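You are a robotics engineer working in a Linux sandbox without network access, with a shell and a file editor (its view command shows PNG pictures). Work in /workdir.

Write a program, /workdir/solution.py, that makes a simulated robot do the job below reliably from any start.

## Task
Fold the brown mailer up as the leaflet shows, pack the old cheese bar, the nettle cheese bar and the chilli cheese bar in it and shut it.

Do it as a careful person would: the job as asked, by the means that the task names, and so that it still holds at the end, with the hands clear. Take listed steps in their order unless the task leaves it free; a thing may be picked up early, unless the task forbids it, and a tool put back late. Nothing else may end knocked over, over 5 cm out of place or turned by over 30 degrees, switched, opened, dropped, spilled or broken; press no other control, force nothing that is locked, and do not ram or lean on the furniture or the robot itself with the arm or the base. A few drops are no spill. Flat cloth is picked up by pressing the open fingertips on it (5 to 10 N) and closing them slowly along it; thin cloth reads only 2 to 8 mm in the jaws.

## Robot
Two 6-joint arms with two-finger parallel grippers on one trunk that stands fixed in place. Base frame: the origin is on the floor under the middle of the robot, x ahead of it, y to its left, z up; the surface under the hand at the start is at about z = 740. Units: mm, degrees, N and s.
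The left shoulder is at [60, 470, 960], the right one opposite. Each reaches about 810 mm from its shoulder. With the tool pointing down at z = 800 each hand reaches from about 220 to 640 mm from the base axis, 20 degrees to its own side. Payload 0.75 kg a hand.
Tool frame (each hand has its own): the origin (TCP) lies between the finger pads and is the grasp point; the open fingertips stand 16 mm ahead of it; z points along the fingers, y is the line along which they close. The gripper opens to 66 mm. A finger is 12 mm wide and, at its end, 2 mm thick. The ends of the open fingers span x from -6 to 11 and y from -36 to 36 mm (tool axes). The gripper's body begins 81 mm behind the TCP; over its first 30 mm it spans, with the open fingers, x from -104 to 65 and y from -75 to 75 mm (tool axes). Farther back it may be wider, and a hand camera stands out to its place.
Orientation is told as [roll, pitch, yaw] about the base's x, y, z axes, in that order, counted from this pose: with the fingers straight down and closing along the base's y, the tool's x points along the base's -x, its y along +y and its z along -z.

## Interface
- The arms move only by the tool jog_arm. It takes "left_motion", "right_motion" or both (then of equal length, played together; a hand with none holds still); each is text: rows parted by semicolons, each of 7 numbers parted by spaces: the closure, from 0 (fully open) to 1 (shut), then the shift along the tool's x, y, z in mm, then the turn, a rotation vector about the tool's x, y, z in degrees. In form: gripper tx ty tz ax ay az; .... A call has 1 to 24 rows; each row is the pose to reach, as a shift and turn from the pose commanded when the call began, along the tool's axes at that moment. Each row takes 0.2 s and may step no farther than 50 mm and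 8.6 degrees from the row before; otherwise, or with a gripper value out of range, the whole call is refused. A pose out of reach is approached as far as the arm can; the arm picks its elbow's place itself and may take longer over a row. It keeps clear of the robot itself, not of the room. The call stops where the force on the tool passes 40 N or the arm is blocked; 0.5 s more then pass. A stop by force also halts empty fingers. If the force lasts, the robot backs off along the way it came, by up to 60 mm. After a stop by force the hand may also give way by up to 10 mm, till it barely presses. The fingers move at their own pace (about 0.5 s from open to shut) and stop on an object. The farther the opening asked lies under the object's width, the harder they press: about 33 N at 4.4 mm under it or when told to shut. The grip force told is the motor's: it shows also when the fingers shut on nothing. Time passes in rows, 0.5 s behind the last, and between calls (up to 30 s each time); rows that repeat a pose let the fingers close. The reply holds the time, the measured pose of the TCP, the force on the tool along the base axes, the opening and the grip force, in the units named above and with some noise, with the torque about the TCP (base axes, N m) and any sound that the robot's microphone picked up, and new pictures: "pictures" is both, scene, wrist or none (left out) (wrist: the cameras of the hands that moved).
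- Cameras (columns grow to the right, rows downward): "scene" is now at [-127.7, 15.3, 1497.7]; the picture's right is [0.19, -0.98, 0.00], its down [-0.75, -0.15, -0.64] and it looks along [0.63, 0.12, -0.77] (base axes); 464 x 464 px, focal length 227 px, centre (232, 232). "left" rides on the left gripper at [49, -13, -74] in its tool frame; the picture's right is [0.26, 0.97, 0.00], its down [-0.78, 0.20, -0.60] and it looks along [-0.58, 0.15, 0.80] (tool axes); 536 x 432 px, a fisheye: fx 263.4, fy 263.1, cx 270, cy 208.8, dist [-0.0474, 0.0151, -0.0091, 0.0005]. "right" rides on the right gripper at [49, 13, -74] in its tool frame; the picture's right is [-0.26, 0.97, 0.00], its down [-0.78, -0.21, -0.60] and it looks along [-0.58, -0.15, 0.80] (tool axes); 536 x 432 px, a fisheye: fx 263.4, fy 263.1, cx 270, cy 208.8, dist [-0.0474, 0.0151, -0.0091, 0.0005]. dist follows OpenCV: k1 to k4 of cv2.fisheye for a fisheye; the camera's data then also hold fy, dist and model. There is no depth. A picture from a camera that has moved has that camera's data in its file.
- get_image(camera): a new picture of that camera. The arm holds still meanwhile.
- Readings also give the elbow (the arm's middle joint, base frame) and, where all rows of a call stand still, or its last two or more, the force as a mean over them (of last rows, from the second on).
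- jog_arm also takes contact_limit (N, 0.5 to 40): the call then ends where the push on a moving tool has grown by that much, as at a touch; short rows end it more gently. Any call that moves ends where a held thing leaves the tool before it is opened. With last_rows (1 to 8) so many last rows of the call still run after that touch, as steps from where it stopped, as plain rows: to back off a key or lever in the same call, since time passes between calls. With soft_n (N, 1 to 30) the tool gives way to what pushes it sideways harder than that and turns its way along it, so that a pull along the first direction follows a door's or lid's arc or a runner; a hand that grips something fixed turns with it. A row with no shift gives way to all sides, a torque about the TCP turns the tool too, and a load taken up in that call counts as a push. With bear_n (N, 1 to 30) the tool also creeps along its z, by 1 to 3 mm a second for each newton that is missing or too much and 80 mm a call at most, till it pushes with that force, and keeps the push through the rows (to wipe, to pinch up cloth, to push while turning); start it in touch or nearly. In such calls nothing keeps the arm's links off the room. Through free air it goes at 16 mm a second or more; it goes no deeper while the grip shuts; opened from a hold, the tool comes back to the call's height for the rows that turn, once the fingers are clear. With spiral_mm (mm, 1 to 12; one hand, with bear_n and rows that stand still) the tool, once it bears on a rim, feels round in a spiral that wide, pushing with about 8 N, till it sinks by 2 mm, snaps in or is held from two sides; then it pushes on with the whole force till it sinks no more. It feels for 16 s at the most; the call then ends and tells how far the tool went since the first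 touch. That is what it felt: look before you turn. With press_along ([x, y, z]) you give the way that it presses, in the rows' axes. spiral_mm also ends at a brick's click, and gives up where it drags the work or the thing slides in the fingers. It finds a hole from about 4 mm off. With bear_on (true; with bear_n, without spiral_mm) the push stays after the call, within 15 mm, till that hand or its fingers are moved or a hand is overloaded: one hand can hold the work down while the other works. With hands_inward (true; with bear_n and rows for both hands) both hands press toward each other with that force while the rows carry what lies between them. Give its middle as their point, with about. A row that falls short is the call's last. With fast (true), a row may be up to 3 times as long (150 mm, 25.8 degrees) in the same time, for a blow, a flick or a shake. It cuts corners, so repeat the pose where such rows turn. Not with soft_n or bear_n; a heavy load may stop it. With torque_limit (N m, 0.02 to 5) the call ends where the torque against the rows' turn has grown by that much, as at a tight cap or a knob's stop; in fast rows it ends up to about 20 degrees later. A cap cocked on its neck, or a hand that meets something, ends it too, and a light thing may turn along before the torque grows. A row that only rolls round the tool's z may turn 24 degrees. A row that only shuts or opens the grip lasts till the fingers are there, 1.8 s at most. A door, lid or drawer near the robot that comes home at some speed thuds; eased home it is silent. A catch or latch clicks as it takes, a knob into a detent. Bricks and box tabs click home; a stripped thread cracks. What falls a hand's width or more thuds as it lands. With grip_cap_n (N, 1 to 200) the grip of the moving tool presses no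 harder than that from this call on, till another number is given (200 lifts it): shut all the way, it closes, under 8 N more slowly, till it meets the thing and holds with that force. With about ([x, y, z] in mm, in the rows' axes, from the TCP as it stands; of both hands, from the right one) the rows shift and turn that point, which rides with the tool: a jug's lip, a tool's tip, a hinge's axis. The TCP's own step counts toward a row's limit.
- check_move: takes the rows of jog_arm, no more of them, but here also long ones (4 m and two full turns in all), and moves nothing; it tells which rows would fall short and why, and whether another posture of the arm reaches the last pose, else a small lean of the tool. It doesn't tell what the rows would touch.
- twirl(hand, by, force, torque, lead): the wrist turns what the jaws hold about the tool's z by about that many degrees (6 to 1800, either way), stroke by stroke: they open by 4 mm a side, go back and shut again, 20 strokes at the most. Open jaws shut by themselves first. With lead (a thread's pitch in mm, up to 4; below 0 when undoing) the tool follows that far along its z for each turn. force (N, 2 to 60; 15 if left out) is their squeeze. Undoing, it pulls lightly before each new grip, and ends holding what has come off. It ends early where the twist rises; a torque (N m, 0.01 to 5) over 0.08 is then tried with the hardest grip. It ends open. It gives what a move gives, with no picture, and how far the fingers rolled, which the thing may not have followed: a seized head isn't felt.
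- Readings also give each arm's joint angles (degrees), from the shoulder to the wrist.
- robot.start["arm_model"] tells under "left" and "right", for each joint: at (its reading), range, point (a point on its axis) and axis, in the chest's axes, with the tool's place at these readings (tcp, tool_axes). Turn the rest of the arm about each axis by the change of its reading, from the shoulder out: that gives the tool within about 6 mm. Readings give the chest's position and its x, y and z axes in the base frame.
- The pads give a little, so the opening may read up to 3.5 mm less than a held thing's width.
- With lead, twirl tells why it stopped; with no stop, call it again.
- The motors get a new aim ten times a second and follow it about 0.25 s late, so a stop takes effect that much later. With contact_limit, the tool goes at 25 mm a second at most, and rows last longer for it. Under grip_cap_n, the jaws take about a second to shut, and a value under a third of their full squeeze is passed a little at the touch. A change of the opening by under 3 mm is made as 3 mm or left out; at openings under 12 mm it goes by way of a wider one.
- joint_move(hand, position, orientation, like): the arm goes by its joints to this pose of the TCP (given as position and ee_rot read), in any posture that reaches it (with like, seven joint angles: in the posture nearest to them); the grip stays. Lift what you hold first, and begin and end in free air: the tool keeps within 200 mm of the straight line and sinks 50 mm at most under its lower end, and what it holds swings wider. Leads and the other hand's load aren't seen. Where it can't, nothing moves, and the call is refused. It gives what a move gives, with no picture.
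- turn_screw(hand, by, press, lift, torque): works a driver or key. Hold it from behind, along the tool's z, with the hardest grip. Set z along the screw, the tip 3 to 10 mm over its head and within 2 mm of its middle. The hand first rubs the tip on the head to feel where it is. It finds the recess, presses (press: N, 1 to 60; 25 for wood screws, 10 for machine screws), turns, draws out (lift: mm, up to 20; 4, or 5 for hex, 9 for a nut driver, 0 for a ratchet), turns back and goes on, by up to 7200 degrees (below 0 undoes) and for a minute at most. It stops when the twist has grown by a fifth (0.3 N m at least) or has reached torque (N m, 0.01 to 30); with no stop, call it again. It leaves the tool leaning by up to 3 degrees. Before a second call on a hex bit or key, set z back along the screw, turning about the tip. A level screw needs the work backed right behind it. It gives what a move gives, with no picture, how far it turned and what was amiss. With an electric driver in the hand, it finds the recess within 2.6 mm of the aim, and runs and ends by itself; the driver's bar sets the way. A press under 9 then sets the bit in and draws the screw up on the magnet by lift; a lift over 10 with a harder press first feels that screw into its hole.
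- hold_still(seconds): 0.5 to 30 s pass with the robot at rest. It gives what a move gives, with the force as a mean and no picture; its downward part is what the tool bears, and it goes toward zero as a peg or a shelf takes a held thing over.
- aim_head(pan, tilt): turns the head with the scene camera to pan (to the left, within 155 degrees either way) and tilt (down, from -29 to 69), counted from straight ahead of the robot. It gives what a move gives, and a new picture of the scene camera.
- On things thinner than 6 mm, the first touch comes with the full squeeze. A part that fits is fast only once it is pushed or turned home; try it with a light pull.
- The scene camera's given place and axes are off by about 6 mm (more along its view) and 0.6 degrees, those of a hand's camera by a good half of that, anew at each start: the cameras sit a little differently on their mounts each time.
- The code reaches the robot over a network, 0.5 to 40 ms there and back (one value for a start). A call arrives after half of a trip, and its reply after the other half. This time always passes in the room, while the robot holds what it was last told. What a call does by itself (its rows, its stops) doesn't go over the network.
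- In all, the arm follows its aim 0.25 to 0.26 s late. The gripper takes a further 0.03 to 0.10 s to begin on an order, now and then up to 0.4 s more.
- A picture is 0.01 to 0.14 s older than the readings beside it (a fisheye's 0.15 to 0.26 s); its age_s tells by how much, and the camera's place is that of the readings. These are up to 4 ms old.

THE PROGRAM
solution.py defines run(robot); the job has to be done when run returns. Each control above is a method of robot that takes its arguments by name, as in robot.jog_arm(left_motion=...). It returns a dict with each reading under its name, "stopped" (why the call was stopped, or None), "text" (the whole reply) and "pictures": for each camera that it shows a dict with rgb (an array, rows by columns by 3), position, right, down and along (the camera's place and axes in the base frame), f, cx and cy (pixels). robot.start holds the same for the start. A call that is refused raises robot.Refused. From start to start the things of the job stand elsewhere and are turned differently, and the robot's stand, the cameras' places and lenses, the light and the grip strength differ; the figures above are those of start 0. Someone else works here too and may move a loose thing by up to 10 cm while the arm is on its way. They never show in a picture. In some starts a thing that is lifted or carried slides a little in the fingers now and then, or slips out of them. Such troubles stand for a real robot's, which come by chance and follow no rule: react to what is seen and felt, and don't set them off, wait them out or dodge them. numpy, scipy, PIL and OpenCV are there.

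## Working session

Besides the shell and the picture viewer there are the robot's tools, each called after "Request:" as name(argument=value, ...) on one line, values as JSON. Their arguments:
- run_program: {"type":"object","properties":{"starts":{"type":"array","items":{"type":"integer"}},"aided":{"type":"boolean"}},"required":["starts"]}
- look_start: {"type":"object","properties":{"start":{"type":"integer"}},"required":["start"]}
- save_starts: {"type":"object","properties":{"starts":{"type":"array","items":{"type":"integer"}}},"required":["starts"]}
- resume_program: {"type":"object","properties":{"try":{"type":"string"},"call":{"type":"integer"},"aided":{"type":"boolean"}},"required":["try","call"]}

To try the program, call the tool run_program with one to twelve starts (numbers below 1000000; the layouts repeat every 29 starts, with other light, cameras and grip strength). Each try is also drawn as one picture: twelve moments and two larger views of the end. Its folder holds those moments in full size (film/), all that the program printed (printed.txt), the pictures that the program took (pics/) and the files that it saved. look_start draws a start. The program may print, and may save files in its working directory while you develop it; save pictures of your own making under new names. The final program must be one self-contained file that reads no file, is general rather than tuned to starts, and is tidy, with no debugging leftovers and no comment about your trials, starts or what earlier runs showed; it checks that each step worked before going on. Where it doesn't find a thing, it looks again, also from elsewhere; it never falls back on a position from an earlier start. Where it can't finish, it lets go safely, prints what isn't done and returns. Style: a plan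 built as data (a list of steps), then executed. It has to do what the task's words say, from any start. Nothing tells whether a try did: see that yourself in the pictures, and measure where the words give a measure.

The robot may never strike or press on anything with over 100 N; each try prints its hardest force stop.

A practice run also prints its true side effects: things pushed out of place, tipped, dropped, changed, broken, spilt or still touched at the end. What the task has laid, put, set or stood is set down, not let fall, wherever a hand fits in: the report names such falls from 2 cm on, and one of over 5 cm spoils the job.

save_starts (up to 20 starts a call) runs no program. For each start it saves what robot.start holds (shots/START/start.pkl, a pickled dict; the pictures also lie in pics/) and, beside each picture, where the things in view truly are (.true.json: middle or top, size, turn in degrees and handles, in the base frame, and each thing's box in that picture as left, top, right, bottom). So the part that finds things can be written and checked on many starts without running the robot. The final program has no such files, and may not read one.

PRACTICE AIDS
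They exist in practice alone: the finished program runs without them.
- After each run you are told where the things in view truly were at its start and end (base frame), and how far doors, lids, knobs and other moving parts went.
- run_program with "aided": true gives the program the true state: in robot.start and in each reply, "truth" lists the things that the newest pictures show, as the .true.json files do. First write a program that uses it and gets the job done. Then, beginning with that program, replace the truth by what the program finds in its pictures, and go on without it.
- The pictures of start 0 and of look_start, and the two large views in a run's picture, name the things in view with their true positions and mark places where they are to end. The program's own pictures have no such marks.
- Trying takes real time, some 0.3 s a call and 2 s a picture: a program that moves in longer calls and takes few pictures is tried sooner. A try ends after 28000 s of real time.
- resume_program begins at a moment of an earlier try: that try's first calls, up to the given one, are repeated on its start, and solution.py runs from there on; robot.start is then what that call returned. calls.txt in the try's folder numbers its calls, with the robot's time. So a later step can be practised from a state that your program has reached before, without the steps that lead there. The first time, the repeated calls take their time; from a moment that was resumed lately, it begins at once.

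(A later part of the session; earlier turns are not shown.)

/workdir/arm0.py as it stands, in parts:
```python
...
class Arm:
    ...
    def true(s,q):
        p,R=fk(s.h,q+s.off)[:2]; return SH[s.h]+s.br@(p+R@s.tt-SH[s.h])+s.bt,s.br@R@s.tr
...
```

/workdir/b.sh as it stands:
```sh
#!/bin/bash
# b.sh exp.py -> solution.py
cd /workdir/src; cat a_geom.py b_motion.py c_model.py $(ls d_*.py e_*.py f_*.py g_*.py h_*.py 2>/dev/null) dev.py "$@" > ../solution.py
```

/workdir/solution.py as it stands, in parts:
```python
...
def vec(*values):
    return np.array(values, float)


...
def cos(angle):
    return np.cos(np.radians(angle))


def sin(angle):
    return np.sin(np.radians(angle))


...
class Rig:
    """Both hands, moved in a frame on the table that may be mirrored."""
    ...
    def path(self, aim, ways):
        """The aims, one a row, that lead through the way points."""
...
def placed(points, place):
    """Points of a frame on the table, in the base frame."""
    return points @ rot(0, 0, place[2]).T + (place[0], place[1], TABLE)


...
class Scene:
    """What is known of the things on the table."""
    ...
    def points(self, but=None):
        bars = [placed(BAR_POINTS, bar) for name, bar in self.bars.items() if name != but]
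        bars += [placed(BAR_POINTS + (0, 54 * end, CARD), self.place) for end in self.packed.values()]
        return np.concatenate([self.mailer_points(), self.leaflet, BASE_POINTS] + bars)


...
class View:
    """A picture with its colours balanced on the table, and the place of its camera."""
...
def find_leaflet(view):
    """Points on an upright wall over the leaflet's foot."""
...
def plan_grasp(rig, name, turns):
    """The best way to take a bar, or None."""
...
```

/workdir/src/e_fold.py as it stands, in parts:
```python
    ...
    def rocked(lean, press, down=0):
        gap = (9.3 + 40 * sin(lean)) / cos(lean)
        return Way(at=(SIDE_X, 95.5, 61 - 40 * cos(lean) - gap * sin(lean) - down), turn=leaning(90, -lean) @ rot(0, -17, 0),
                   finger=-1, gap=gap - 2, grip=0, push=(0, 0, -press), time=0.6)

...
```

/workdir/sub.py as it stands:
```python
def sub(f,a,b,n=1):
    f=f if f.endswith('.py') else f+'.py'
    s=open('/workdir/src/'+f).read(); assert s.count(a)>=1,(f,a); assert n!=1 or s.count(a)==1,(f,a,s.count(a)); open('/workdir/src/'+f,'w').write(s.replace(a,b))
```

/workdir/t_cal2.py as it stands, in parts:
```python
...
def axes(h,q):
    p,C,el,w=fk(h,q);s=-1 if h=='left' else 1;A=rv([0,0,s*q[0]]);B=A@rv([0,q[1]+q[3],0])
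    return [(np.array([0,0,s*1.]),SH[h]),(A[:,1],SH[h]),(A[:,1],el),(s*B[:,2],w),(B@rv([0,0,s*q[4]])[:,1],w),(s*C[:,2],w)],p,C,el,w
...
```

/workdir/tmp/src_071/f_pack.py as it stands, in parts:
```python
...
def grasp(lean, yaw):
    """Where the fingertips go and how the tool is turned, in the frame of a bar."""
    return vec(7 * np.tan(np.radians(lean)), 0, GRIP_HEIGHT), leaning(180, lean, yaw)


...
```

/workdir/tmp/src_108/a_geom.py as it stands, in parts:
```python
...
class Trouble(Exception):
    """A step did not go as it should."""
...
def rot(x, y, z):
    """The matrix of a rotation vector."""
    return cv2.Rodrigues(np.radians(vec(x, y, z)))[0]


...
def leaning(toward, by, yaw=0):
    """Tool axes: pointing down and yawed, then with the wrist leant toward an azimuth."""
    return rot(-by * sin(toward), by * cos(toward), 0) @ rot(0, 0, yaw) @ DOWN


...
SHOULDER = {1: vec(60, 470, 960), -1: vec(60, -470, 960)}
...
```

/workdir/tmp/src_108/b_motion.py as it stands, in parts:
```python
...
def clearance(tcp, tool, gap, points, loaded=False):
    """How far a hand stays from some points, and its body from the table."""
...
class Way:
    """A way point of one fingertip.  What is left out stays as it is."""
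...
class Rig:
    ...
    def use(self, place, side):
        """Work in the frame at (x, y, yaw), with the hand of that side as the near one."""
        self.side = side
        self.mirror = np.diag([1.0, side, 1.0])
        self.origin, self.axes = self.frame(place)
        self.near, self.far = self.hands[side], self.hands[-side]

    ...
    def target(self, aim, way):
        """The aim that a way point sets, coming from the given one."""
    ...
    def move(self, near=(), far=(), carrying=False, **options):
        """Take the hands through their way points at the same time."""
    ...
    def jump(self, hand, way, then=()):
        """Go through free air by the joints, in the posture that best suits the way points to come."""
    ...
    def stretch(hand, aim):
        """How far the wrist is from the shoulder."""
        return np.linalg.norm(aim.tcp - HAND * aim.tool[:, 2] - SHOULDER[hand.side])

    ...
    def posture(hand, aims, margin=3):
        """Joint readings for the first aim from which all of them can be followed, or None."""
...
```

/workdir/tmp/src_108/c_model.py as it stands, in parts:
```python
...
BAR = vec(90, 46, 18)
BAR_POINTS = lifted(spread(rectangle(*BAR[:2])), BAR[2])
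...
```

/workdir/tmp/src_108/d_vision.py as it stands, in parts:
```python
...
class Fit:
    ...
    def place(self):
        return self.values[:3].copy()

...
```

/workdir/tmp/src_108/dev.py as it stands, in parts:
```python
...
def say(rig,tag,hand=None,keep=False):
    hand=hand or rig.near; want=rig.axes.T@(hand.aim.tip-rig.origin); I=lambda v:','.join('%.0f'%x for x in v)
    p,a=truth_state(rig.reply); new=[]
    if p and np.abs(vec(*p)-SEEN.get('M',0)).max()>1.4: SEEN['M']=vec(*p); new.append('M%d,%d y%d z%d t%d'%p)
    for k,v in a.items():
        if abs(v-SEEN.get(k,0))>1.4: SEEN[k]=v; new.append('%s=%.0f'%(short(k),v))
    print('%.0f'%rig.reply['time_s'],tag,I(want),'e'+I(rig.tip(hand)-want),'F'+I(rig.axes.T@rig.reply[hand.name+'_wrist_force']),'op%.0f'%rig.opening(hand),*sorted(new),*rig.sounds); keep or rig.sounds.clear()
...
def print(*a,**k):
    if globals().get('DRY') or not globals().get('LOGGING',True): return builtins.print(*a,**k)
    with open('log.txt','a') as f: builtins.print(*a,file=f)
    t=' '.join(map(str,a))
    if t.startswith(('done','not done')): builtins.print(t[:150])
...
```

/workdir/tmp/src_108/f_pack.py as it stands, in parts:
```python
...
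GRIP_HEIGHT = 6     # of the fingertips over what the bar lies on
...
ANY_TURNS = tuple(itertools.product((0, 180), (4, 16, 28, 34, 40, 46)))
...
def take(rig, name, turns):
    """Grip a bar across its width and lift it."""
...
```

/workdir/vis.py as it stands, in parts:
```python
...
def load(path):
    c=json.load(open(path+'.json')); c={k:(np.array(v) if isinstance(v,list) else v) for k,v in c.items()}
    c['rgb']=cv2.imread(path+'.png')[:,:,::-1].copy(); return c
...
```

```bash
cd /workdir; cat $(ls -d runs/1* | tail -1)/log.txt; cat src/f_pack.py
```

```text
708 LOOK 388,12,-0 d-0.9,-0.2,0.4 m0.90/1294 Rfe=82(90)
== 708 roll the right side wall in lead 1
   shut (90.3,69.2,110.8) foot 96.9,3.0 op8.6 ff17 F [-2. -1.  3.]
   rocked (90.4,74.1,106.1) foot 97.0,2.4 op16.4 ff22 F [-3. -7. 13.]
   light (90.4,74.2,106.0) foot 97.0,2.4 op18.8 ff4 F [-1. -3.  8.]
   open (90.0,73.0,106.0) foot 95.8,2.6 op66.0 ff0 F [ 5.  6. -1.]
736 LOOK 385,11,-1 d-0.6,-0.7,0.6 m0.91/1402 Rfe=81(90) Rbe=81(90) Ro=87(90) Rt=62(73) Ri=124(106)
745 ridge -24,97,63 e-0,1,-1 F3,-3,26 op0 M386,15 y0 z743 t1 Rbe=90 Rfe=90 Ri=98 Ro=90 Rt=81 b=84 f=84 click, click
   pressed (89.5,88.3,91.0) foot 95.8,0.9 op0.0 ff16 F [ 6.  5. -2.]
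758 LOOK 384,10,-1 d-0.3,-0.3,0.5 m0.90/1192 
== 758 roll the left side wall in lead 1
772 pinch -8,166,2 e0,1,-0 F-5,5,26 op60 Lbe=85 Lfe=85 Ri=91 Rt=88 click, click
781 lifted -8,166,2 e-0,0,-0 F-5,6,30 op58 Lfe=87 Li=33 Lt=2
797 LOOK 385,11,-1 d0.3,-0.1,0.6 m0.90/1135 Li=16
811 hold -8,-42,3 e0,1,-0 F-2,-4,26 op0 Li=14 M385,14 y-1 z741 t0 b=88 f=88
820 bent -25,88,52 e1,-1,-1 F-5,4,12 op31 Lbe=89 Lfe=89 Li=31 Lo=88 Lt=99
   shut (90.3,73.0,107.1) foot 96.9,2.6 op8.8 ff14 F [ 4. -7. -3.]
   rocked (90.4,79.9,100.5) foot 97.0,1.8 op15.8 ff21 F [-5. 11. 17.]
   light (90.4,79.9,100.4) foot 96.9,1.7 op16.6 ff4 F [-2.  4. 19.]
   open (89.6,80.1,99.1) foot 95.8,1.8 op66.0 ff0 F [ 5. -6. -1.]
858 LOOK 381,-4,-2 d-0.3,-0.8,0.6 m0.88/1029 Lfe=84(90) Lo=89 Lt=61(80) Li=127(99)
867 ridge -24,97,62 e-1,-1,-1 F2,-1,30 op0 Li=91 Lt=88 M382,0 y-2 z742 t0 click, click
   pressed (89.5,89.4,89.9) foot 95.8,0.7 op0.0 ff16 F [ 6. -6. -2.]
881 LOOK 381,-3,-2 d-0.4,-1.1,0.7 m0.89/935 
done


# ---------------------------------------------------------------- the bars

BAR_GRIP = 5        # N; soft food keeps a dent from about 7 N on
GRIP_HEIGHT = 6     # of the fingertips over what the bar lies on
HOVER = 75
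BAR_SPOT = 34       # how far from the middle of the box the fingers can set a bar down
IN_BOX_MATCH = {'old': 0.58, 'nettle': 0.48, 'chilli': 0.5}     # a shadow in the box looks somewhat like the dark sleeve
PACKING_TURNS = ((180, 16), (180, 22), (180, 28), (0, 28))      # yaws and leans of the hand that keep it off the open lid
ANY_TURNS = tuple(itertools.product((0, 180), (4, 16, 28, 34, 40, 46)))


@dataclass
class Grasp:
    name: str
    hand: Hand
    place: np.ndarray       # the frame of the bar, with the wrist leaning toward its -x
    yaw: float
    lean: float

    def way(self, x=0, y=0, z=0, **more):
        """The way point at which the bar is held at a point of the frame in use."""
        at = vec(x + 7 * np.tan(np.radians(self.lean)), y, z + GRIP_HEIGHT)
        return Way(at=at, turn=leaning(180, self.lean, self.yaw), finger=0, **more)

    def hover(self, **more):
        """The way point from which the hand's camera sees the whole bar."""
        return self.way(-1.2 * self.lean * (self.yaw == 0), 0, HOVER, **more)


def rate_grasp(rig, grasp, points):
    """How well a grasp suits the arm and keeps clear of the points; 0 if it cannot be made."""
    hand = grasp.hand
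    rig.use(grasp.place, hand.side)
    aims = [rig.target(hand.aim, way) for way in [grasp.hover(gap=OPEN)] + [grasp.way(z=z, gap=OPEN) for z in (50, 25, 0)]]
    stretch = max(rig.stretch(hand, aim) for aim in aims)
    q = rig.posture(hand, aims) if stretch < 594 else None
    if q is None or abs(q[5]) < 14:
        return 0
    free = min(clearance(aim.tcp, aim.tool, OPEN, points) for aim in aims)
    return (free > 1) * (200 + 2 * min(free, 15) - 0.3 * grasp.lean - 0.3 * max(stretch - 540, 0) + min(room(q), 15) - 10 * (q[5] < 0))


def plan_grasp(rig, name, turns):
    """The best way to take a bar, or None."""
    best, points = (0, None), rig.scene.points(but=name)
    for hand, end, skew, turn in itertools.product(rig.hands.values(), (0, 180), (0, -10, 10, -20, 20), turns):
        grasp = Grasp(name, hand, rig.scene.bars[name] + (0, 0, end + skew), *turn)
        best = max(best, (rate_grasp(rig, grasp, points) - 1.5 * abs(skew), grasp), key=lambda rated: rated[0])
    return best[1]


def approach(rig, name, turns):
    """Hover over a bar and look at it, till it is seen to lie where the hand is about to take it."""
    for _ in range(4):
        grasp = plan_grasp(rig, name, turns)
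        if grasp is None:
            raise Trouble(f'there is no way to take the {name} bar')
        hand, expected = grasp.hand, rig.scene.bars[name]
        park(rig, -hand.side)
        rig.use(grasp.place, hand.side)
        rig.jump(hand, grasp.hover(), [grasp.way(z=28), grasp.way()])
        open_hands(rig)
        picture, = snapshots(rig, hand)
        keep('bar', rig, picture, name, hand.name)
        match, place = find_bar(hand_view(hand, picture), name, expected, 240)
        print('   ', name, hand.name, grasp.yaw, grasp.lean, '%.2f' % match, place, bar_error(rig, name, place))
        if match < 0.5:
            raise Trouble(f'the {name} bar is not where it was')
        change = vec(*(place - expected)[:2], wrap(place[2] - expected[2], 180))
        rig.scene.bars[name], grasp.place = place, grasp.place + change
        if np.abs(change).max() < 20 and rate_grasp(rig, grasp, rig.scene.points(but=name)):
            return grasp
    raise Trouble(f'the {name} bar does not stay in place')


def holds_bar(rig, hand):
    return abs(rig.opening(hand) - BAR[1]) < 5


def take(rig, name, turns):
    """Grip a bar across its width and lift it."""
    grasp = approach(rig, name, turns)
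    rig.use(grasp.place, grasp.hand.side)
    rig.move([grasp.way(z=28), grasp.way(speed=40)])
    rig.move([Way(gap=BAR[1], grip=0, time=0.6), Way(time=1.4)], grip_cap_n=BAR_GRIP)
    say(rig, 'grip')
    if not holds_bar(rig, grasp.hand):
        raise Trouble(f'the fingers missed the {name} bar')
    grasp.hand.load = grasp
    del rig.scene.bars[name]
    rig.move([Way(by=(0, 0, 15), speed=40), Way(by=(0, 0, 35))], carrying=True)
    return grasp


def set_down(rig, grasp, x, y, z, gap):
    """Lower the held bar onto a point and open the fingers to a gap."""
    rig.move([grasp.way(x, y, z + 12), grasp.way(x, y, z - 1, speed=20), Way(time=0.4)], carrying=True)
    say(rig, 'down')
    if not holds_bar(rig, grasp.hand):
        raise Trouble(f'the {grasp.name} bar has slipped from the fingers')
    grasp.hand.load = None
    rig.move([Way(gap=gap, time=0.6), Way(time=0.4), Way(by=(0, 0, 24), speed=50)], grip_cap_n=200)


def lay_down(rig, grasp, place):
    """Lay the held bar on the table."""
    rig.use(place, grasp.hand.side)
    rig.jump(grasp.hand, grasp.way(z=50), [grasp.way()])
    set_down(rig, grasp, 0, 0, 0, OPEN)
    rig.scene.bars[grasp.name] = place
    rig.move([Way(by=(0, 0, 45))])


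def free_spot(rig, grasp, busy):
    """A place on the bare table for the held bar, away from the busy points and from other things."""
    side, things, best = grasp.hand.side, rig.scene.points(), (0, None)
    taken, table = cKDTree(np.concatenate([things, busy])[:, :2]), cKDTree(rig.scene.table[:, :2])
    for x, y, skew in itertools.product(range(280, 600, 20), range(200, 540, 20), (0, -30, 30)):
        place = vec(x, side * y, side * np.degrees(np.arctan2(y - SHOULDER[1][1], x)) + skew)
        points = placed(BAR_POINTS, place)[:, :2]
        if taken.query(points)[0].min() > 25 and table.query(points)[0].max() < 8:
            rating = min(rate_grasp(rig, way, things) for way in (replace(grasp, place=place), replace(grasp, place=place, yaw=180, lean=22)))
            best = max(best, (rating - 0.1 * np.linalg.norm(place[:2] - grasp.place[:2]) - 0.1 * abs(x - 440), place), key=lambda rated: rated[0])
    return best[1]


def move_bar(rig, name, busy=np.zeros((0, 3))):
    """Lay a bar where it is out of the way and easy to take."""
    grasp = take(rig, name, ANY_TURNS)
    spot = free_spot(rig, grasp, busy)
    lay_down(rig, grasp, grasp.place if spot is None else spot)
    print('   moved', name, spot)


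def overhang(rig, grasp, x, y, z):
    """How far the bar that is held at this point lies ahead of the middle of the fingers."""
    picture, = snapshots(rig, grasp.hand)
    keep('bar', rig, picture, grasp.name, grasp.hand.name)
    if not holds_bar(rig, grasp.hand):
        raise Trouble(f'the {grasp.name} bar has slipped from the fingers')
    miss = rig.tip(grasp.hand) - grasp.way(x, y, z).at
    middle = rig.origin + rig.axes @ (vec(x, y, z) + miss)
    match, place = find_bar(hand_view(grasp.hand, picture), grasp.name, middle, 50, z + miss[2])
    shift = rig.axes[:2, 0] @ (place - middle)[:2] if match > 0.45 else 0
    print('   in hand %.2f' % match, rig.axes[:2, :2].T @ (place - middle)[:2], '%.0f' % wrap(place[2] - rig.scene.place[2], 180), bar_error(rig, grasp.name, place))
    if abs(shift) > 10:
        raise Trouble(f'the {grasp.name} bar has slid in the fingers')
    return shift


def place_in_box(rig, name):
    """Where the last look has shown a bar in the box, or None."""
    match, place = max((find_bar(view, name, rig.origin, 150, CARD, FLOOR_COLOUR) for view in rig.views), key=lambda rated: rated[0])
    print('   in box', name, '%.2f' % match, place, bar_error(rig, name, place))
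    if match > IN_BOX_MATCH[name] and (np.abs(rig.axes[:2, :2].T @ (place - rig.origin)[:2]) < (35, 85)).all():
        return place


def make_room(rig, name):
    """Move the box away from a bar that lies too near it to be taken."""
    scene, place = rig.scene, rig.scene.place
    side = 1 if scene.bars[name][1] > place[1] else -1
    bars = cKDTree(np.concatenate([placed(BAR_POINTS, bar) for bar in scene.bars.values()])[:, :2])
    for x, y in ((0, 55), (40, 45), (50, 0), (0, 80)):
        scene.place = goal = place + (x, -side * y, 0)
        helps = plan_grasp(rig, name, ANY_TURNS) and bars.query(scene.mailer_points()[:, :2])[0].min() > 8
        scene.place = place
        if helps:
            carry_box(rig, goal, -side)
            return look(rig)


def fetch(rig, name, end):
    """Take a bar from the table and carry it over the box.  Returns the grasp and the x at which it is held."""
    survey(rig)
    if name not in rig.scene.bars:
        raise Trouble(f'the {name} bar is not in sight')
    if plan_grasp(rig, name, PACKING_TURNS) is None:
        if plan_grasp(rig, name, ANY_TURNS) is None:
            make_room(rig, name)
        move_bar(rig, name)
        return_to_bench(rig)
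    grasp = take(rig, name, PACKING_TURNS)
    rig.use(rig.scene.place, grasp.hand.side)
    y = BAR_SPOT * end * rig.side
    rig.jump(grasp.hand, grasp.way(-6, 190, 80), [grasp.way(4, y, 80), grasp.way(4, y, CARD)])
    x = 5 - overhang(rig, grasp, -6, 190, 80)
    rig.move([grasp.way(x, y, 80, speed=120)], carrying=True)
    return grasp, x


def pack(rig, name):
    """Set a bar down on the floor of the box.  The first two are pushed on toward its ends, the last one lies between them."""
    scene = rig.scene
    fallen = None if name in scene.bars else place_in_box(rig, name)
    free = [end for end in (-1, 1) if end not in scene.packed.values()] + [0]
    if fallen is not None:
        scene.bars[name] = fallen
    if fallen is None or plan_grasp(rig, name, PACKING_TURNS):
        end, reach = free[0], 40
        grasp, x = fetch(rig, name, end) if fallen is None else (take(rig, name, PACKING_TURNS), 5)
        rig.use(scene.place, grasp.hand.side)
        set_down(rig, grasp, x, BAR_SPOT * end * rig.side, CARD, BAR[1] + 8)
        spot = grasp.way(5, BAR_SPOT * end * rig.side, CARD).at[:2]
    else:       # it has slipped into the box, to where the fingers do not fit round it
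        rig.use(scene.place, 1)
        spot = rig.axes[:2, :2].T @ (scene.bars.pop(name) - rig.origin)[:2]
        end, reach = int(np.sign(spot[1])) * (np.sign(spot[1]) in free), 48
        rig.jump(rig.near, Way(at=(0, 190, 100), turn=leaning(180, 16, 180), finger=0), [Way(at=(0, -48, 10))])
        rig.move([Way(at=(0, 0, 100), gap=0, speed=150)])
    way, x = end * rig.side, np.clip(spot[0], -10, 10)
    if way:
        rig.move([Way(at=(x, way * min(way * spot[1] - reach, 15), 33), gap=0, time=0.8), Way(by=(0, 0, -22)),
                  Way(at=(x, way * 28, 11), speed=30), Way(time=0.4), Way(by=(0, -way * 6, 20))])
    scene.packed[name] = end
    rig.move([Way(by=(-15, 0, 68)), Way(at=(x - 25, 200, 120), speed=150)])
    say(rig, 'off')


def is_packed(rig, name):
    look(rig)
    if place_in_box(rig, name) is None:
        rig.scene.packed.pop(name, None)
    return name in rig.scene.packed
```

```bash
cd /workdir && python3 - <<'E'
from sub import sub
sub('e_fold',"rig.move([rocked(7, 6), rocked(13, 10), rocked(18, 10)])","rig.move([rocked(7, 6), rocked(14, 10), rocked(20, 10), Way()])")
sub('e_fold',"rocked(18, 7, 4)","rocked(20, 9, 5)")
E
./b.sh; cat runs/109_start1005/log.txt | head -40; python3 - <<'E'
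import json,glob
f=glob.glob('/workdir/shots/0/**/*.true.json',recursive=True)+glob.glob('/workdir/pics/*true.json')[:0]
print(f); 
d=json.load(open(f[0])); t=d['things'] if isinstance(d,dict) else d
print([ (x['name'],x['centre'],x.get('size')) for x in t if 'mailer ' not in x['name']])
E
grep -n "^HAND\|^UPPER\|^SHOULDER" src/a_geom.py; grep -h "^found" runs/09[89]*/log.txt runs/10*/log.txt | head -20
```

```text
== 0 find the things and learn where the hands are lead 1
    old 0.68 [404.5 362.1  39. ]
    nettle 0.59 [644. 171.  90.]
    chilli 0.68 [ 426.7 -409.5  122. ]
found [361.4  30.5  -5.2] leaflet [ 733.  -243.2  740. ] [ 792.  170. 1020.]
calibrated 1.0 [8, 8]
head 0.9911111111111112 [ 4.6  4.  -1.3] [ 0.2 -0.1 -0.1]
== 83 lay the blank out lead 1
    old 0.68 [411.9 368.9  39. ]
    nettle 0.60 [648. 175.  90.]
    chilli 0.68 [ 429.3 -402.2  120. ]
100 LOOK 369,36,-6 d0.0,0.0,0.0 m0.96/1284 
    old left 0 4 0.84 [414.  365.5  38. ] [ 3.7 -0.5 -1. ]
112 grip 0,0,6 e1,1,-1 F1,0,5 op46 M370,39 y-5 z741 t0
120 down 0,-0,5 e-0,-0,-1 F2,-0,3 op46
   moved old [440.  480.  -28.7]
134 LOOK 369,36,-6 d0.0,0.0,-0.0 m0.95/1308 
    nettle left 180 40 0.78 [654.9 176.   88. ] [ 1.7 -1.1  0. ]
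149 grip 6,0,6 e1,3,2 F-2,-3,2 op0
lay the blank out: the fingers missed the nettle bar
168 LOOK 369,36,-6 d-0.1,0.0,0.0 m0.96/1300 
== 168 lay the blank out lead 1
    old 0.74 [437.9 485.  150. ]
    nettle 0.57 [714. 217.  90.]
    chilli 0.68 [ 429.3 -402.2  120. ]
186 LOOK 369,36,-6 d-0.2,0.1,0.0 m0.96/1292 
    chilli right 0 4 0.88 [ 428.6 -396.9  120. ] [-6.7 -0.9 -1. ]
202 grip 0,-0,6 e1,-2,0 F-0,0,5 op46
212 down 0,-0,5 e-0,1,1 F0,0,3 op46
   moved chilli [ 440.  -500.   -33.9]
226 LOOK 369,36,-6 d-0.2,-0.0,0.0 m0.96/1295 
lay the blank out: there is no way to take the nettle bar
244 LOOK 369,36,-6 d-0.2,0.0,0.1 m0.97/1282 
== 244 lay the blank out lead 1
    old 0.74 [437.9 485.1 152. ]
    nettle 0.56 [714. 217.  90.]
    chilli 0.72 [ 439.1 -503.   146. ]
261 LOOK 369,36,-6 d-0.3,-0.1,0.0 m0.96/1288 
lay the blank out: there is no way to take the nettle bar
279 LOOK 369,36,-6 d-0.3,0.1,0.0 m0.95/1284 
['/workdir/shots/0/pics/000_scene.true.json', '/workdir/shots/0/pics/000_right.true.json', '/workdir/shots/0/pics/000_left.true.json']
[('brown mailer', [294.0, 18.0, 741.0], [206.0, 118.0, 3.0]), ('old cheese bar', [312.0, 483.0, 749.0], [90.0, 46.0, 18.0]), ('nettle cheese bar', [341.0, 338.0, 749.0], [90.0, 46.0, 18.0]), ('chilli cheese bar', [487.0, -175.0, 749.0], [90.0, 46.0, 18.0])]
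80:SHOULDER = {1: vec(60, 470, 960), -1: vec(60, -470, 960)}
81:UPPER_ARM, FOREARM, HAND, ELBOW_BEND = 305.85, 300.0, 199.7, 11.227
found [303.8  11.9  10.8] leaflet [ 622. -145.  740.] [ 717.  272. 1020.]
found [381.   70.8 -11.2] leaflet [ 757. -235.  740.] [ 810.  188. 1020.]
found [296.1  87.   -7.2] leaflet [691.  -7. 740.] [ 735.  404. 1020.]
found [370.5 -33.5 -26. ] leaflet [ 652. -292.  740.] [ 723.  119. 1020.]
found [114.4 334.3 172. ] leaflet [ 550.  -542.5  740. ] [ 672.5  -40.  1020. ]
found [ 869.6 -117.6   82. ] leaflet [ 550. -537.  740.] [ 588. -367. 1020.]
found [319.2 104.1   6. ] leaflet [697.  95. 740.] [ 756.  356. 1020.]
found [ 264.5 -136.7   22.8] leaflet [ 628.  -311.9  740. ] [ 663.   92. 1020.]
found [350.4 -16.7 -26. ] leaflet [ 673.  -285.2  740. ] [ 796.8  251.  1020. ]
found [347.3 -23.6  14.8] leaflet [ 637. -295.  740.] [ 753.  101. 1020.]
found [305.6  69.4  -9.2] leaflet [ 625. -239.  740.] [ 702.  152. 1020.]
found [343.  -77.5 -22. ] leaflet [ 649.  -339.1  740. ] [ 687.   74. 1020.]
found [368.5  38.1  -6. ] leaflet [ 739. -232.  740.] [ 792.  176. 1020.]
found [325.6  62.4 -14.8] leaflet [ 652. -108.  740.] [ 729.  296. 1020.]
found [377.6 -19.9 -26.8] leaflet [625.  74. 740.] [ 663.  164. 1020.]
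found [375.7   6.5  32. ] leaflet [706.  53. 740.] [ 750.  179. 1020.]
found [293.4 -10.1 -26. ] leaflet [ 649.  -233.5  740. ] [ 705.  170. 1020.]
found [361.4  30.5  -5.2] leaflet [ 733.  -243.2  740. ] [ 792.  170. 1020.]
found [346.  -52.9   6.8] leaflet [ 682.  -258.1  740. ] [ 720.  152. 1020.]
```

```bash
cd /workdir && ls runs/109_start1005/ runs/109_start1005/film | head -60 | tr '\n' ' '; python3 - <<'E'
import pickle,cv2,numpy as np
ims=[]
for n in ('keep07_bar','keep09_bar','keep13_bar'):
    k=pickle.load(open(f'/workdir/runs/109_start1005/{n}.pkl','rb')); ims.append(k['data'][0]['rgb'][::-1,::-1,::-1]); print(n,k['time'],[(t['name'],t['centre'],t['yaw']) for t in k['truth'] if 'bar' in t['name']])
k=pickle.load(open(f'/workdir/runs/109_start1005/keep16_scene.pkl','rb')); s=k['data'][0]['rgb'][...,::-1]; print([(t['name'],t['centre'],t['yaw']) for t in k['truth'] if 'bar' in t['name']])
s=cv2.resize(s[60:330,80:384],None,fx=1.6,fy=1.6,interpolation=cv2.INTER_CUBIC)[:432]
cv2.imwrite('/workdir/tmp/a.png',np.hstack(ims[1:]+[s]))
E
```

```text
runs/109_start1005/: calls.txt film film.png keep01_scene.pkl keep02_scene.pkl keep03_cal.pkl keep04_scene.pkl keep05_scene.pkl keep06_look.pkl keep07_bar.pkl keep08_look.pkl keep09_bar.pkl keep10_look.pkl keep11_scene.pkl keep12_look.pkl keep13_bar.pkl keep14_look.pkl keep15_look.pkl keep16_scene.pkl keep17_look.pkl keep18_look.pkl keep19_scene.pkl keep20_look.pkl keep21_look.pkl log.txt pics printed.txt solution.py state01.pkl state02.pkl state03.pkl state04.pkl state05.pkl  runs/109_start1005/film: 00_0s.png 01_16s.png 02_38s.png 03_57s.png 04_82s.png 05_97s.png 06_123s.png 07_158s.png 08_194s.png 09_228s.png 10_278s.png 11_318s.png keep07_bar 106.6 [('old cheese bar', [411.0, 369.0, 749.0], -141.0), ('nettle cheese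 bar', [654.0, 180.0, 749.0], -92.0), ('chilli cheese bar', [436.0, -393.0, 749.0], 121.0)]
keep09_bar 140.9 [('old cheese bar', [435.0, 483.0, 749.0], 152.0), ('nettle cheese bar', [654.0, 180.0, 749.0], -92.0), ('chilli cheese bar', [436.0, -393.0, 749.0], 121.0)]
keep13_bar 196.1 [('old cheese bar', [435.0, 483.0, 749.0], 152.0), ('nettle cheese bar', [720.0, 222.0, 749.0], -89.0), ('chilli cheese bar', [436.0, -393.0, 749.0], 121.0)]
[('old cheese bar', [435.0, 483.0, 749.0], 152.0), ('nettle cheese bar', [720.0, 222.0, 749.0], -89.0), ('chilli cheese bar', [445.0, -493.0, 749.0], -33.0)]
```

View /workdir/tmp/a.png

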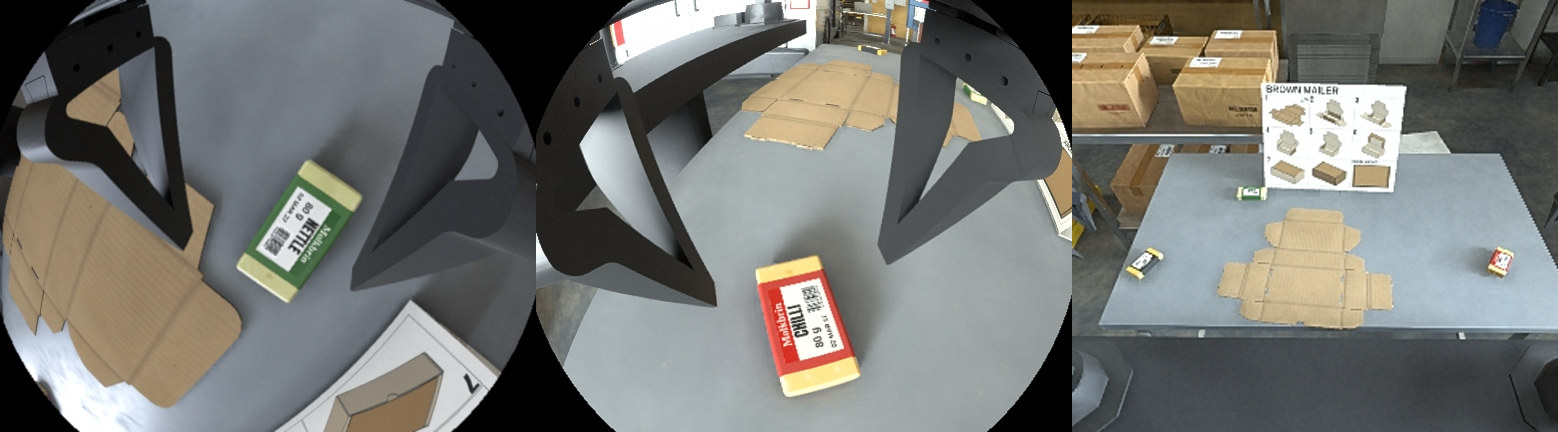

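```bash
cd /workdir && nproc && cat > tmp/reach.py <<'E'
import sys,pickle,json,itertools; sys.path.insert(0,'/workdir')
import importlib.util,numpy as np
sp=importlib.util.spec_from_file_location('s','/workdir/solution.py'); s=importlib.util.module_from_spec(sp); sys.modules['s']=s; sp.loader.exec_module(s); s.DRY=True
from scipy.spatial import cKDTree
def setup(n):
    st=pickle.load(open(f'/workdir/shots/{n}/start.pkl','rb'))
    class R: start=st
    rig=s.Rig(R(),s.Scene())
    d=json.load(open(f'/workdir/shots/{n}/pics/000_scene.true.json')); T=d['things'] if isinstance(d,dict) else d
    for t in T:
        if t['name']=='brown mailer': rig.scene.place=s.vec(*t['centre'][:2],t['yaw']+90)
        elif t['name'].endswith('bar'): rig.scene.bars[t['name'].split()[0]]=s.vec(*t['centre'][:2],t['yaw'])
    rig.scene.leaflet=s.find_leaflet(s.View(st['pictures']['scene']))
    return rig
def job(n):
    rig=setup(n); sc=rig.scene; rng=np.random.default_rng(n); out=[]; p0=sc.place
    for name,b in list(sc.bars.items()):
        sc.place=p0; sc.angles={}
        others=cKDTree(sc.points(but=name)[:,:2]); k=0
        sc.place=s.vec(383,0,0); sc.angles={'front':90,'back':90,**{(a,sd):90 for a in('outer','top','inner','front ear','back ear') for sd in(1,-1)}}
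        for _ in range(40):
            r,a=rng.uniform(50,100),rng.uniform(0,360); p=b+(r*s.cos(a),r*s.sin(a),0)
            if others.query(s.placed(s.BAR_POINTS,p)[:,:2])[0].min()<10 or p[0]<230: continue
            sc.bars[name]=p; pl=sc.place
            if abs(p[1])<220 and p[0]<520: sc.place=None
            out.append((n,name,*np.round(p),s.plan_grasp(rig,name,s.ANY_TURNS) is not None)); sc.place=pl; k+=1
            if k==5: break
        sc.bars[name]=b
    return out
if __name__=='__main__':
    from multiprocessing import Pool
    R=sum(Pool(4).map(job,range(29)),[]); pickle.dump(R,open('/workdir/tmp/reach.pkl','wb'))
    bad=[r for r in R if not r[-1]]; print(len(bad),len(R))
    for r in bad: print(r[0],r[1],*map(int,r[2:5]))
E
time OMP_NUM_THREADS=1 python3 tmp/reach.py
```

```text
2
7 435
4 nettle 679 164 -164
6 chilli 661 -218 -58
19 nettle 726 139 -92
19 nettle 698 208 -92
19 nettle 724 159 -92
19 nettle 713 230 -92
19 nettle 697 121 -92
real	0m49.531s
user	1m36.181s
sys	0m0.354s
```

```bash
cd /workdir && python3 - <<'E'
from sub import sub
sub('f_pack',"ANY_TURNS = tuple(itertools.product((0, 180), (4, 16, 28, 34, 40, 46)))",
"ANY_TURNS = (*itertools.product((0, 180), (4, 16, 28, 34, 40, 46)), *itertools.product((0, 180), (28, 40), (-12, 12)))")
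sub('f_pack',"""    lean: float

""","""    lean: float
    roll: float = 0         # a lean to the side, for a far bar that lies crosswise

""")
sub('f_pack',"""        at = vec(x + 7 * np.tan(np.radians(self.lean)), y, z + GRIP_HEIGHT)
        return Way(at=at, turn=leaning(180, self.lean, self.yaw), finger=0, **more)""",
"""        at = vec(x + 7 * np.tan(np.radians(self.lean)), y, z + GRIP_HEIGHT + abs(self.roll) / 5)
        return Way(at=at, turn=rot(self.roll, 0, 0) @ leaning(180, self.lean, self.yaw), finger=0, **more)""")
sub('f_pack',"- 1.5 * abs(skew), grasp)","- 1.5 * abs(skew) - 5 * abs(grasp.roll), grasp)")
sub('f_pack',"replace(grasp, place=place, yaw=180, lean=22)","replace(grasp, place=place, yaw=180, lean=22, roll=0)")
sub('f_pack',"grasp.yaw, grasp.lean, '%.2f'","grasp.yaw, grasp.lean, grasp.roll, '%.2f'")
E
./b.sh; cat > tmp/reach2.py <<'E'
import sys; sys.path.insert(0,'/workdir/tmp')
from reach import *
R=pickle.load(open('/workdir/tmp/reach.pkl','rb'))
for n,name,x,y,w,ok in [r for r in R if not r[-1]]+[(19,'nettle',720,222,-89,0),(19,'nettle',714,217,90,0)]:
    rig=setup(n); sc=rig.scene
    sc.place=s.vec(383,0,0); sc.angles={'front':90,'back':90,**{(a,sd):90 for a in('outer','top','inner','front ear','back ear') for sd in(1,-1)}}
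    sc.bars[name]=s.vec(x,y,w); g=s.plan_grasp(rig,name,s.ANY_TURNS)
    print(n,x,y,w,g and (g.hand.name,g.place[2],g.yaw,g.lean,g.roll),'leaflet dist %.0f'%cKDTree(sc.leaflet).query(s.placed(s.BAR_POINTS,sc.bars[name]))[0].min(), 'without leaflet', (setattr(sc,'leaflet',np.zeros((0,3))),s.plan_grasp(rig,name,s.ANY_TURNS) is not None)[1])
E
python3 tmp/reach2.py
```

```text
4 679.0 164.0 -164.0 ('left', np.float64(-4.0), 180, 40, -12) leaflet dist 17 without leaflet True
6 661.0 -218.0 -58.0 ('right', np.float64(-48.0), 0, 28, -12) leaflet dist 156 without leaflet True
19 726.0 139.0 -92.0 None leaflet dist 23 without leaflet False
19 698.0 208.0 -92.0 None leaflet dist 55 without leaflet False
19 724.0 159.0 -92.0 None leaflet dist 26 without leaflet False
19 713.0 230.0 -92.0 None leaflet dist 42 without leaflet False
19 697.0 121.0 -92.0 None leaflet dist 50 without leaflet False
19 720 222 -89 None leaflet dist 32 without leaflet False
19 714 217 90 None leaflet dist 38 without leaflet False
```

```bash
cd /workdir && cp tmp/src_108/f_pack.py src/f_pack.py && python3 - <<'E'
from sub import sub
sub('f_pack','''def move_bar(rig, name, busy=np.zeros((0, 3))):
    """Lay a bar where it is out of the way and easy to take."""
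''','''def nudge(rig, name):
    """Push a bar that cannot be gripped toward the open table with the shut fingers."""
    bar, others = rig.scene.bars[name], rig.scene.points(but=name)
    hand = rig.hands[1 if bar[1] > 0 else -1]
    outward = np.degrees(np.arctan2(*(bar - SHOULDER[hand.side])[1::-1]))
    goals = {face: bar - NUDGE * vec(cos(bar[2] + face), sin(bar[2] + face), 0) for face in (0, 90, 180, 270)}
    faces = sorted(goals, key=lambda face: np.linalg.norm(goals[face][:2] - (450, hand.side * 400)))[:2]
    for face, lean, off, yaw in itertools.product(faces, (20, 35, 45, 55), (25, 35, 45), (180, 0)):
        rig.use(bar + (0, 0, face), hand.side)
        edge, turn = BAR[face % 180 // 90] / 2, rot(0, 0, hand.side * (outward - bar[2] - face)) @ leaning(180, lean, yaw)
        ways = [Way(at=(edge + x, 0, z), turn=turn, finger=0, gap=0, speed=50) for x, z in ((off, 70), (off, 8), (10 - NUDGE, 8), (25 - NUDGE, 70))]
        aims = [rig.target(hand.aim, way) for way in ways]
        free = [clearance(aim.tcp, aim.tool, 0, points) for aim, points in zip(aims, [rig.scene.points()] * 2 + [others] * 2)]
        free.append(cKDTree(others[:, :2]).query(placed(BAR_POINTS, goals[face])[:, :2])[0].min())
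        if min(free) > 5 and rig.stretch(hand, aims[1]) < 594 and rig.posture(hand, aims) is not None:
            rig.move([Way(gap=0, time=0.6)])
            rig.jump(hand, ways[0], ways[1:])
            rig.move(ways[1:])
            print('   nudged', name, face, lean, off, yaw)
            return survey(rig)
    raise Trouble(f'there is no way to get at the {name} bar')


def move_bar(rig, name, busy=np.zeros((0, 3))):
    """Lay a bar where it is out of the way and easy to take."""
    for _ in range(3):
        if plan_grasp(rig, name, ANY_TURNS) is None:
            nudge(rig, name)
''')
sub('f_pack',"HOVER = 75\n","HOVER = 75\nNUDGE = 65          # how far a bar is pushed at a time\n")
E
./b.sh; cat > tmp/reach2.py <<'E'
import sys; sys.path.insert(0,'/workdir/tmp')
from reach import *
R=pickle.load(open('/workdir/tmp/reach.pkl','rb'))
for flat in (0,1):
  for n,name,x,y,w,ok in [r for r in R if not r[-1]]+[(19,'nettle',720,222,-89,0),(19,'nettle',714,217,90,0)]:
    rig=setup(n); sc=rig.scene
    if not flat: sc.place=s.vec(383,0,0); sc.angles={'front':90,'back':90,**{(a,sd):90 for a in('outer','top','inner','front ear','back ear') for sd in(1,-1)}}
    sc.bars[name]=s.vec(x,y,w); print(flat,n,x,y,w,end=': ')
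    rig.move=lambda *a,**k:0; rig.jump=lambda *a,**k:0
    def survey(rig): sc.bars[name]=sc.bars[name]-65*s.vec(*rig.axes[:2,0],0); print('->',sc.bars[name],end=' ')
    s.survey=survey; s.print=lambda *a:print(*a[2:],end=' ')
    try:
        for _ in range(3):
            if s.plan_grasp(rig,name,s.ANY_TURNS) is None: s.nudge(rig,name)
        print('OK' if s.plan_grasp(rig,name,s.ANY_TURNS) else 'NO')
    except s.Trouble as e: print(e)
E
python3 tmp/reach2.py
```

```text
0 4 679.0 164.0 -164.0: there is no way to get at the nettle bar
0 6 661.0 -218.0 -58.0: 180 20 25 0 -> [ 695.4 -273.1  -58. ] 0 35 45 0 -> [ 661. -218.  -58.] 180 20 25 0 -> [ 695.4 -273.1  -58. ] NO
0 19 726.0 139.0 -92.0: there is no way to get at the nettle bar
0 19 698.0 208.0 -92.0: 0 55 45 0 -> [700.3 273.  -92. ] 0 35 45 0 -> [702.5 337.9 -92. ] 0 35 25 0 -> [704.8 402.9 -92. ] NO
0 19 724.0 159.0 -92.0: there is no way to get at the nettle bar
0 19 713.0 230.0 -92.0: 0 55 45 0 -> [715.3 295.  -92. ] 0 35 35 0 -> [717.5 359.9 -92. ] 0 35 25 0 -> [719.8 424.9 -92. ] NO
0 19 697.0 121.0 -92.0: there is no way to get at the nettle bar
0 19 720 222 -89: there is no way to get at the nettle bar
0 19 714 217 90: there is no way to get at the nettle bar
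1 4 679.0 164.0 -164.0: there is no way to get at the nettle bar
1 6 661.0 -218.0 -58.0: 180 20 25 0 -> [ 695.4 -273.1  -58. ] 0 35 45 0 -> [ 661. -218.  -58.] 180 20 25 0 -> [ 695.4 -273.1  -58. ] NO
1 19 726.0 139.0 -92.0: there is no way to get at the nettle bar
1 19 698.0 208.0 -92.0: 0 55 45 0 -> [700.3 273.  -92. ] 0 35 45 0 -> [702.5 337.9 -92. ] 0 35 25 0 -> [704.8 402.9 -92. ] NO
1 19 724.0 159.0 -92.0: there is no way to get at the nettle bar
1 19 713.0 230.0 -92.0: 0 55 45 0 -> [715.3 295.  -92. ] 0 35 35 0 -> [717.5 359.9 -92. ] 0 35 25 0 -> [719.8 424.9 -92. ] NO
1 19 697.0 121.0 -92.0: there is no way to get at the nettle bar
1 19 720 222 -89: there is no way to get at the nettle bar
1 19 714 217 90: there is no way to get at the nettle bar
```

```bash
cd /workdir && cp tmp/src_108/f_pack.py src/f_pack.py && python3 - <<'E'
from sub import sub
sub('f_pack','''def move_bar(rig, name, busy=np.zeros((0, 3))):
    """Lay a bar where it is out of the way and easy to take."""
''','''def drag_bar(rig, name):
    """Draw a bar that cannot be gripped toward the open table, with a light touch of the shut fingers on its top."""
    bar, others = rig.scene.bars[name], rig.scene.points(but=name)
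    hand, taken = rig.hands[1 if bar[1] > 0 else -1], cKDTree(others[:, :2])
    rig.use((*bar[:2], np.degrees(np.arctan2(*(bar - SHOULDER[hand.side])[1::-1]))), hand.side)
    shifts = sorted((80 * vec(cos(way), sin(way), 0) for way in range(0, 360, 20)),
                    key=lambda shift: np.linalg.norm((bar + shift)[:2] - (450, hand.side * 400)))
    for shift, lean, yaw in itertools.product(shifts[:7], (20, 35, 45, 52), (180, 0)):
        ways = [Way(at=(0, 0, 65), turn=leaning(180, lean, yaw), finger=0, gap=0), Way(at=(0, 0, BAR[2] + 8)), Way(by=(0, 0, -7), speed=15),
                Way(push=(0, 0, -4), time=0.6), Way(by=rig.axes.T @ shift, speed=35), Way(push=(0, 0, 0), time=0.4), Way(by=(-15, 0, 45))]
        aims = rig.path(hand.aim, ways)[-30::3]
        free = min(clearance(aim.tcp, aim.tool, 0, others) for aim in aims), taken.query(placed(BAR_POINTS, bar + shift)[:, :2])[0].min()
        if min(free) > 5 and max(rig.stretch(hand, aim) for aim in aims) < 594 and rig.posture(hand, aims) is not None:
            rig.move([Way(gap=0, time=0.6)])
            rig.jump(hand, ways[0], ways[1:])
            for way in ways[1:]:
                rig.move([way])
                say(rig, 'drag')
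            print('   dragged', name, shift, lean, yaw)
            return survey(rig)
    raise Trouble(f'there is no way to get at the {name} bar')


def move_bar(rig, name, busy=np.zeros((0, 3))):
    """Lay a bar where it is out of the way and easy to take."""
    for _ in range(3):
        if plan_grasp(rig, name, ANY_TURNS) is None:
            drag_bar(rig, name)
''')
sub('f_pack',"        aims = rig.path(hand.aim, ways)[-30::3]\n","        aims = rig.path(rig.target(hand.aim, ways[0]), ways)[::3]\n")
E
./b.sh; sed -i "s/def survey(rig): .*/def survey(rig): sc.bars[name]=sc.bars[name]+LAST[0]; print('->',sc.bars[name],end=' ')/; s/s.print=lambda \*a:print(\*a\[2:\],end=' ')/s.print=lambda *a:(print(*a[3:],end=' '),LAST.insert(0,a[2])); s.say=lambda *a:0/; s/s.nudge/s.drag_bar/; s/^R=/LAST=[]; R=/" tmp/reach2.py; python3 tmp/reach2.py; python3 res.py 109_start1005 3 1
```

```text
0 4 679.0 164.0 -164.0: 35 0 -> [ 617.7  215.4 -164. ] OK
0 6 661.0 -218.0 -58.0: 20 0 -> [ 599.7 -269.4  -58. ] OK
0 19 726.0 139.0 -92.0: there is no way to get at the nettle bar
0 19 698.0 208.0 -92.0: 35 0 -> [636.7 259.4 -92. ] OK
0 19 724.0 159.0 -92.0: 52 0 -> [662.7 210.4 -92. ] OK
0 19 713.0 230.0 -92.0: 35 0 -> [651.7 281.4 -92. ] OK
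0 19 697.0 121.0 -92.0: 45 0 -> [635.7 172.4 -92. ] OK
0 19 720 222 -89: 35 0 -> [658.7 273.4 -89. ] OK
0 19 714 217 90: 35 0 -> [652.7 268.4  90. ] OK
1 4 679.0 164.0 -164.0: 35 0 -> [ 617.7  215.4 -164. ] OK
1 6 661.0 -218.0 -58.0: 20 0 -> [ 599.7 -269.4  -58. ] OK
1 19 726.0 139.0 -92.0: there is no way to get at the nettle bar
1 19 698.0 208.0 -92.0: 35 0 -> [636.7 259.4 -92. ] OK
1 19 724.0 159.0 -92.0: 52 0 -> [662.7 210.4 -92. ] OK
1 19 713.0 230.0 -92.0: 35 0 -> [651.7 281.4 -92. ] OK
1 19 697.0 121.0 -92.0: 45 0 -> [635.7 172.4 -92. ] OK
1 19 720 222 -89: 35 0 -> [658.7 273.4 -89. ] OK
1 19 714 217 90: 35 0 -> [652.7 268.4  90. ] OK
109_start1005 lay the blank out call 147
```

Request:
resume_program(try="runs/109_start1005", call=147, aided=true)

```text
start 1005: the program ran to its end; ended at 306 s after 101 calls; force stops 0; side effects: none; picture: runs/116_start1005/film.png
truly, at the start (base frame, mm): brown mailer middle [370.0, 39.0, 741.0], turned -95.0 degrees; old cheese bar middle [411.0, 369.0, 749.0], turned -141.0 degrees; brown mailer inside top [374.0, 39.0, 743.0], turned -95.0 degrees; nettle cheese bar middle [654.0, 180.0, 749.0], turned -92.0 degrees; chilli cheese bar middle [436.0, -393.0, 749.0], turned 121.0 degrees; brown mailer left wall top middle [384.0, 204.0, 741.0], turned to 0.0 degrees (shut 90.0, open 0.0); brown mailer left outer wall middle [382.0, 172.0, 741.0], turned to -0.0 degrees (shut 90.0, open 0.0); brown mailer left inner wall middle [387.0, 236.0, 741.0], turned to 0.0 degrees (shut 90.0, open 0.0); brown mailer left back ear middle [468.0, 157.0, 741.0], turned to 0.0 degrees (shut 90.0, open 0.0); brown mailer left front ear middle [294.0, 172.0, 741.0], turned to -0.0 degrees (shut 90.0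, open 0.0); brown mailer left lid wing middle [556.0, 137.0, 741.0], turned to 0.0 degrees (shut 90.0, open 0.0); brown mailer back wall middle [458.0, 31.0, 741.0], turned to -0.0 degrees (shut 90.0, open 0.0); brown mailer front wall middle [282.0, 47.0, 741.0], turned to 0.0 degrees (shut 90.0, open 0.0); brown mailer lid middle [545.0, 24.0, 741.0], turned to -0.0 degrees (shut 90.0, open 0.0); brown mailer right front ear middle [272.0, -79.0, 741.0], turned to -0.0 degrees (shut 90.0, open 0.0); brown mailer right outer wall middle [359.0, -93.0, 741.0], turned to -0.0 degrees (shut 90.0, open 0.0)
truly, at the end (base frame, mm): brown mailer middle [308.0, 73.0, 742.0], turned -83.0 degrees; old cheese bar middle [435.0, 483.0, 749.0], turned 152.0 degrees; brown mailer inside top [312.0, 73.0, 743.0], turned -83.0 degrees; nettle cheese bar middle [581.0, 304.0, 749.0], turned -48.0 degrees; chilli cheese bar middle [445.0, -493.0, 749.0], turned -33.0 degrees; brown mailer left inner wall middle [283.0, 269.0, 742.0], turned to 0.0 degrees (shut 90.0, open 0.0); brown mailer right inner wall middle [333.0, -124.0, 742.0], turned to -0.0 degrees (shut 90.0, open 0.0); brown mailer left wall top middle [288.0, 237.0, 742.0], turned to 0.0 degrees (shut 90.0, open 0.0); brown mailer right wall top middle [329.0, -92.0, 742.0], turned to 0.0 degrees (shut 90.0, open 0.0); brown mailer left outer wall middle [292.0, 204.0, 742.0], turned to 0.0 degrees (shut 90.0, open 0.0); brown mailer right outer wall middle [325.0, -59.0, 742.0], turned to 0.0 degrees (shut 90.0, open 0.0); brown mailer right back ear middle [411.0, -42.0, 742.0], turned to -0.0 degrees (shut 90.0, open 0.0); brown mailer left front ear middle [206.0, 187.0, 742.0], turned to 0.0 degrees (shut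 90.0, open 0.0); brown mailer left back ear middle [379.0, 209.0, 742.0], turned to 0.0 degrees (shut 90.0, open 0.0); brown mailer right front ear middle [238.0, -63.0, 742.0], turned to 0.0 degrees (shut 90.0, open 0.0); brown mailer right lid wing middle [498.0, -18.0, 742.0], turned to 0.0 degrees (shut 90.0, open 0.0)
truly, parts that move: brown mailer left wall top turns from 90 (shut) to 0 (open) degrees: 0 at the start, 0 to 0 on the way, 0 at the end; brown mailer left outer wall turns from 90 (shut) to 0 (open) degrees: -0 at the start, -0 to -0 on the way, 0 at the end; brown mailer left inner wall turns from 90 (shut) to 0 (open) degrees: 0 at the start, 0 to 0 on the way, 0 at the end; brown mailer left back ear turns from 90 (shut) to 0 (open) degrees: 0 at the start, 0 to 0 on the way, 0 at the end; brown mailer left front ear turns from 90 (shut) to 0 (open) degrees: -0 at the start, -0 to -0 on the way, 0 at the end; brown mailer left lid wing turns from 90 (shut) to 0 (open) degrees: 0 at the start, 0 to 0 on the way, 0 at the end; brown mailer back wall turns from 90 (shut) to 0 (open) degrees: -0 at the start, -0 to -0 on the way, -0 at the end; brown mailer front wall turns from 90 (shut) to 0 (open) degrees: 0 at the start, 0 to 0 on the way, 0 at the end
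done
```

```bash
cd /workdir; cat $(ls -d runs/1* | tail -1)/log.txt
```

```text
== 168 lay the blank out lead 1
    old 0.74 [437.9 485.  150. ]
    nettle 0.56 [714. 217.  90.]
    chilli 0.68 [ 429.3 -402.2  120. ]
185 LOOK 369,36,-6 d-0.1,-0.0,0.0 m0.96/1292 
    chilli right 0 4 0.88 [ 428.6 -396.9  120. ] [-6.7 -0.9 -1. ]
203 grip 0,-0,6 e1,-2,-0 F-0,1,3 op46 M370,39 y-5 z741 t0
212 down 0,-0,5 e-0,0,1 F0,1,3 op46
   moved chilli [ 440.  -500.   -33.9]
226 LOOK 369,36,-6 d-0.2,-0.0,0.0 m0.97/1289 
233 drag 0,0,26 e-2,1,2 F-14,-0,2 op0
234 drag 0,0,19 e1,1,3 F-14,1,3 op0
235 drag 0,0,19 e0,1,-2 F-1,0,3 op0
238 drag -76,26,19 e-1,-3,-2 F12,1,-1 op0
239 drag -76,26,19 e-1,0,-2 F11,1,-5 op0
240 drag -91,26,64 e-0,-0,-3 F10,1,-4 op0
   dragged nettle [-61.3  51.4   0. ] 35 0
    old 0.74 [437.9 485.  150. ]
    nettle 0.59 [650.  265.1  92. ]
    chilli 0.72 [ 439.1 -503.   146. ]
    nettle left 180 40 0.77 [657.  266.1  90. ] [ 1.7 -0.9  0. ]
261 grip 6,0,6 e1,4,2 F0,0,1 op47
268 down 6,0,5 e1,2,2 F-5,-3,5 op46
   moved nettle [580.  300.  -46.3]
282 LOOK 369,36,-6 d-0.2,-0.0,0.1 m0.97/1290 
   drop [np.float64(0.1), np.float64(1.2)]
297 slid 367,231,73 e-1,1,2 F6,-4,-3 op66 M308,73 y7 z742 t0
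306 LOOK 307,70,7 d0.2,-0.0,0.3 m0.96/1118 
done
```

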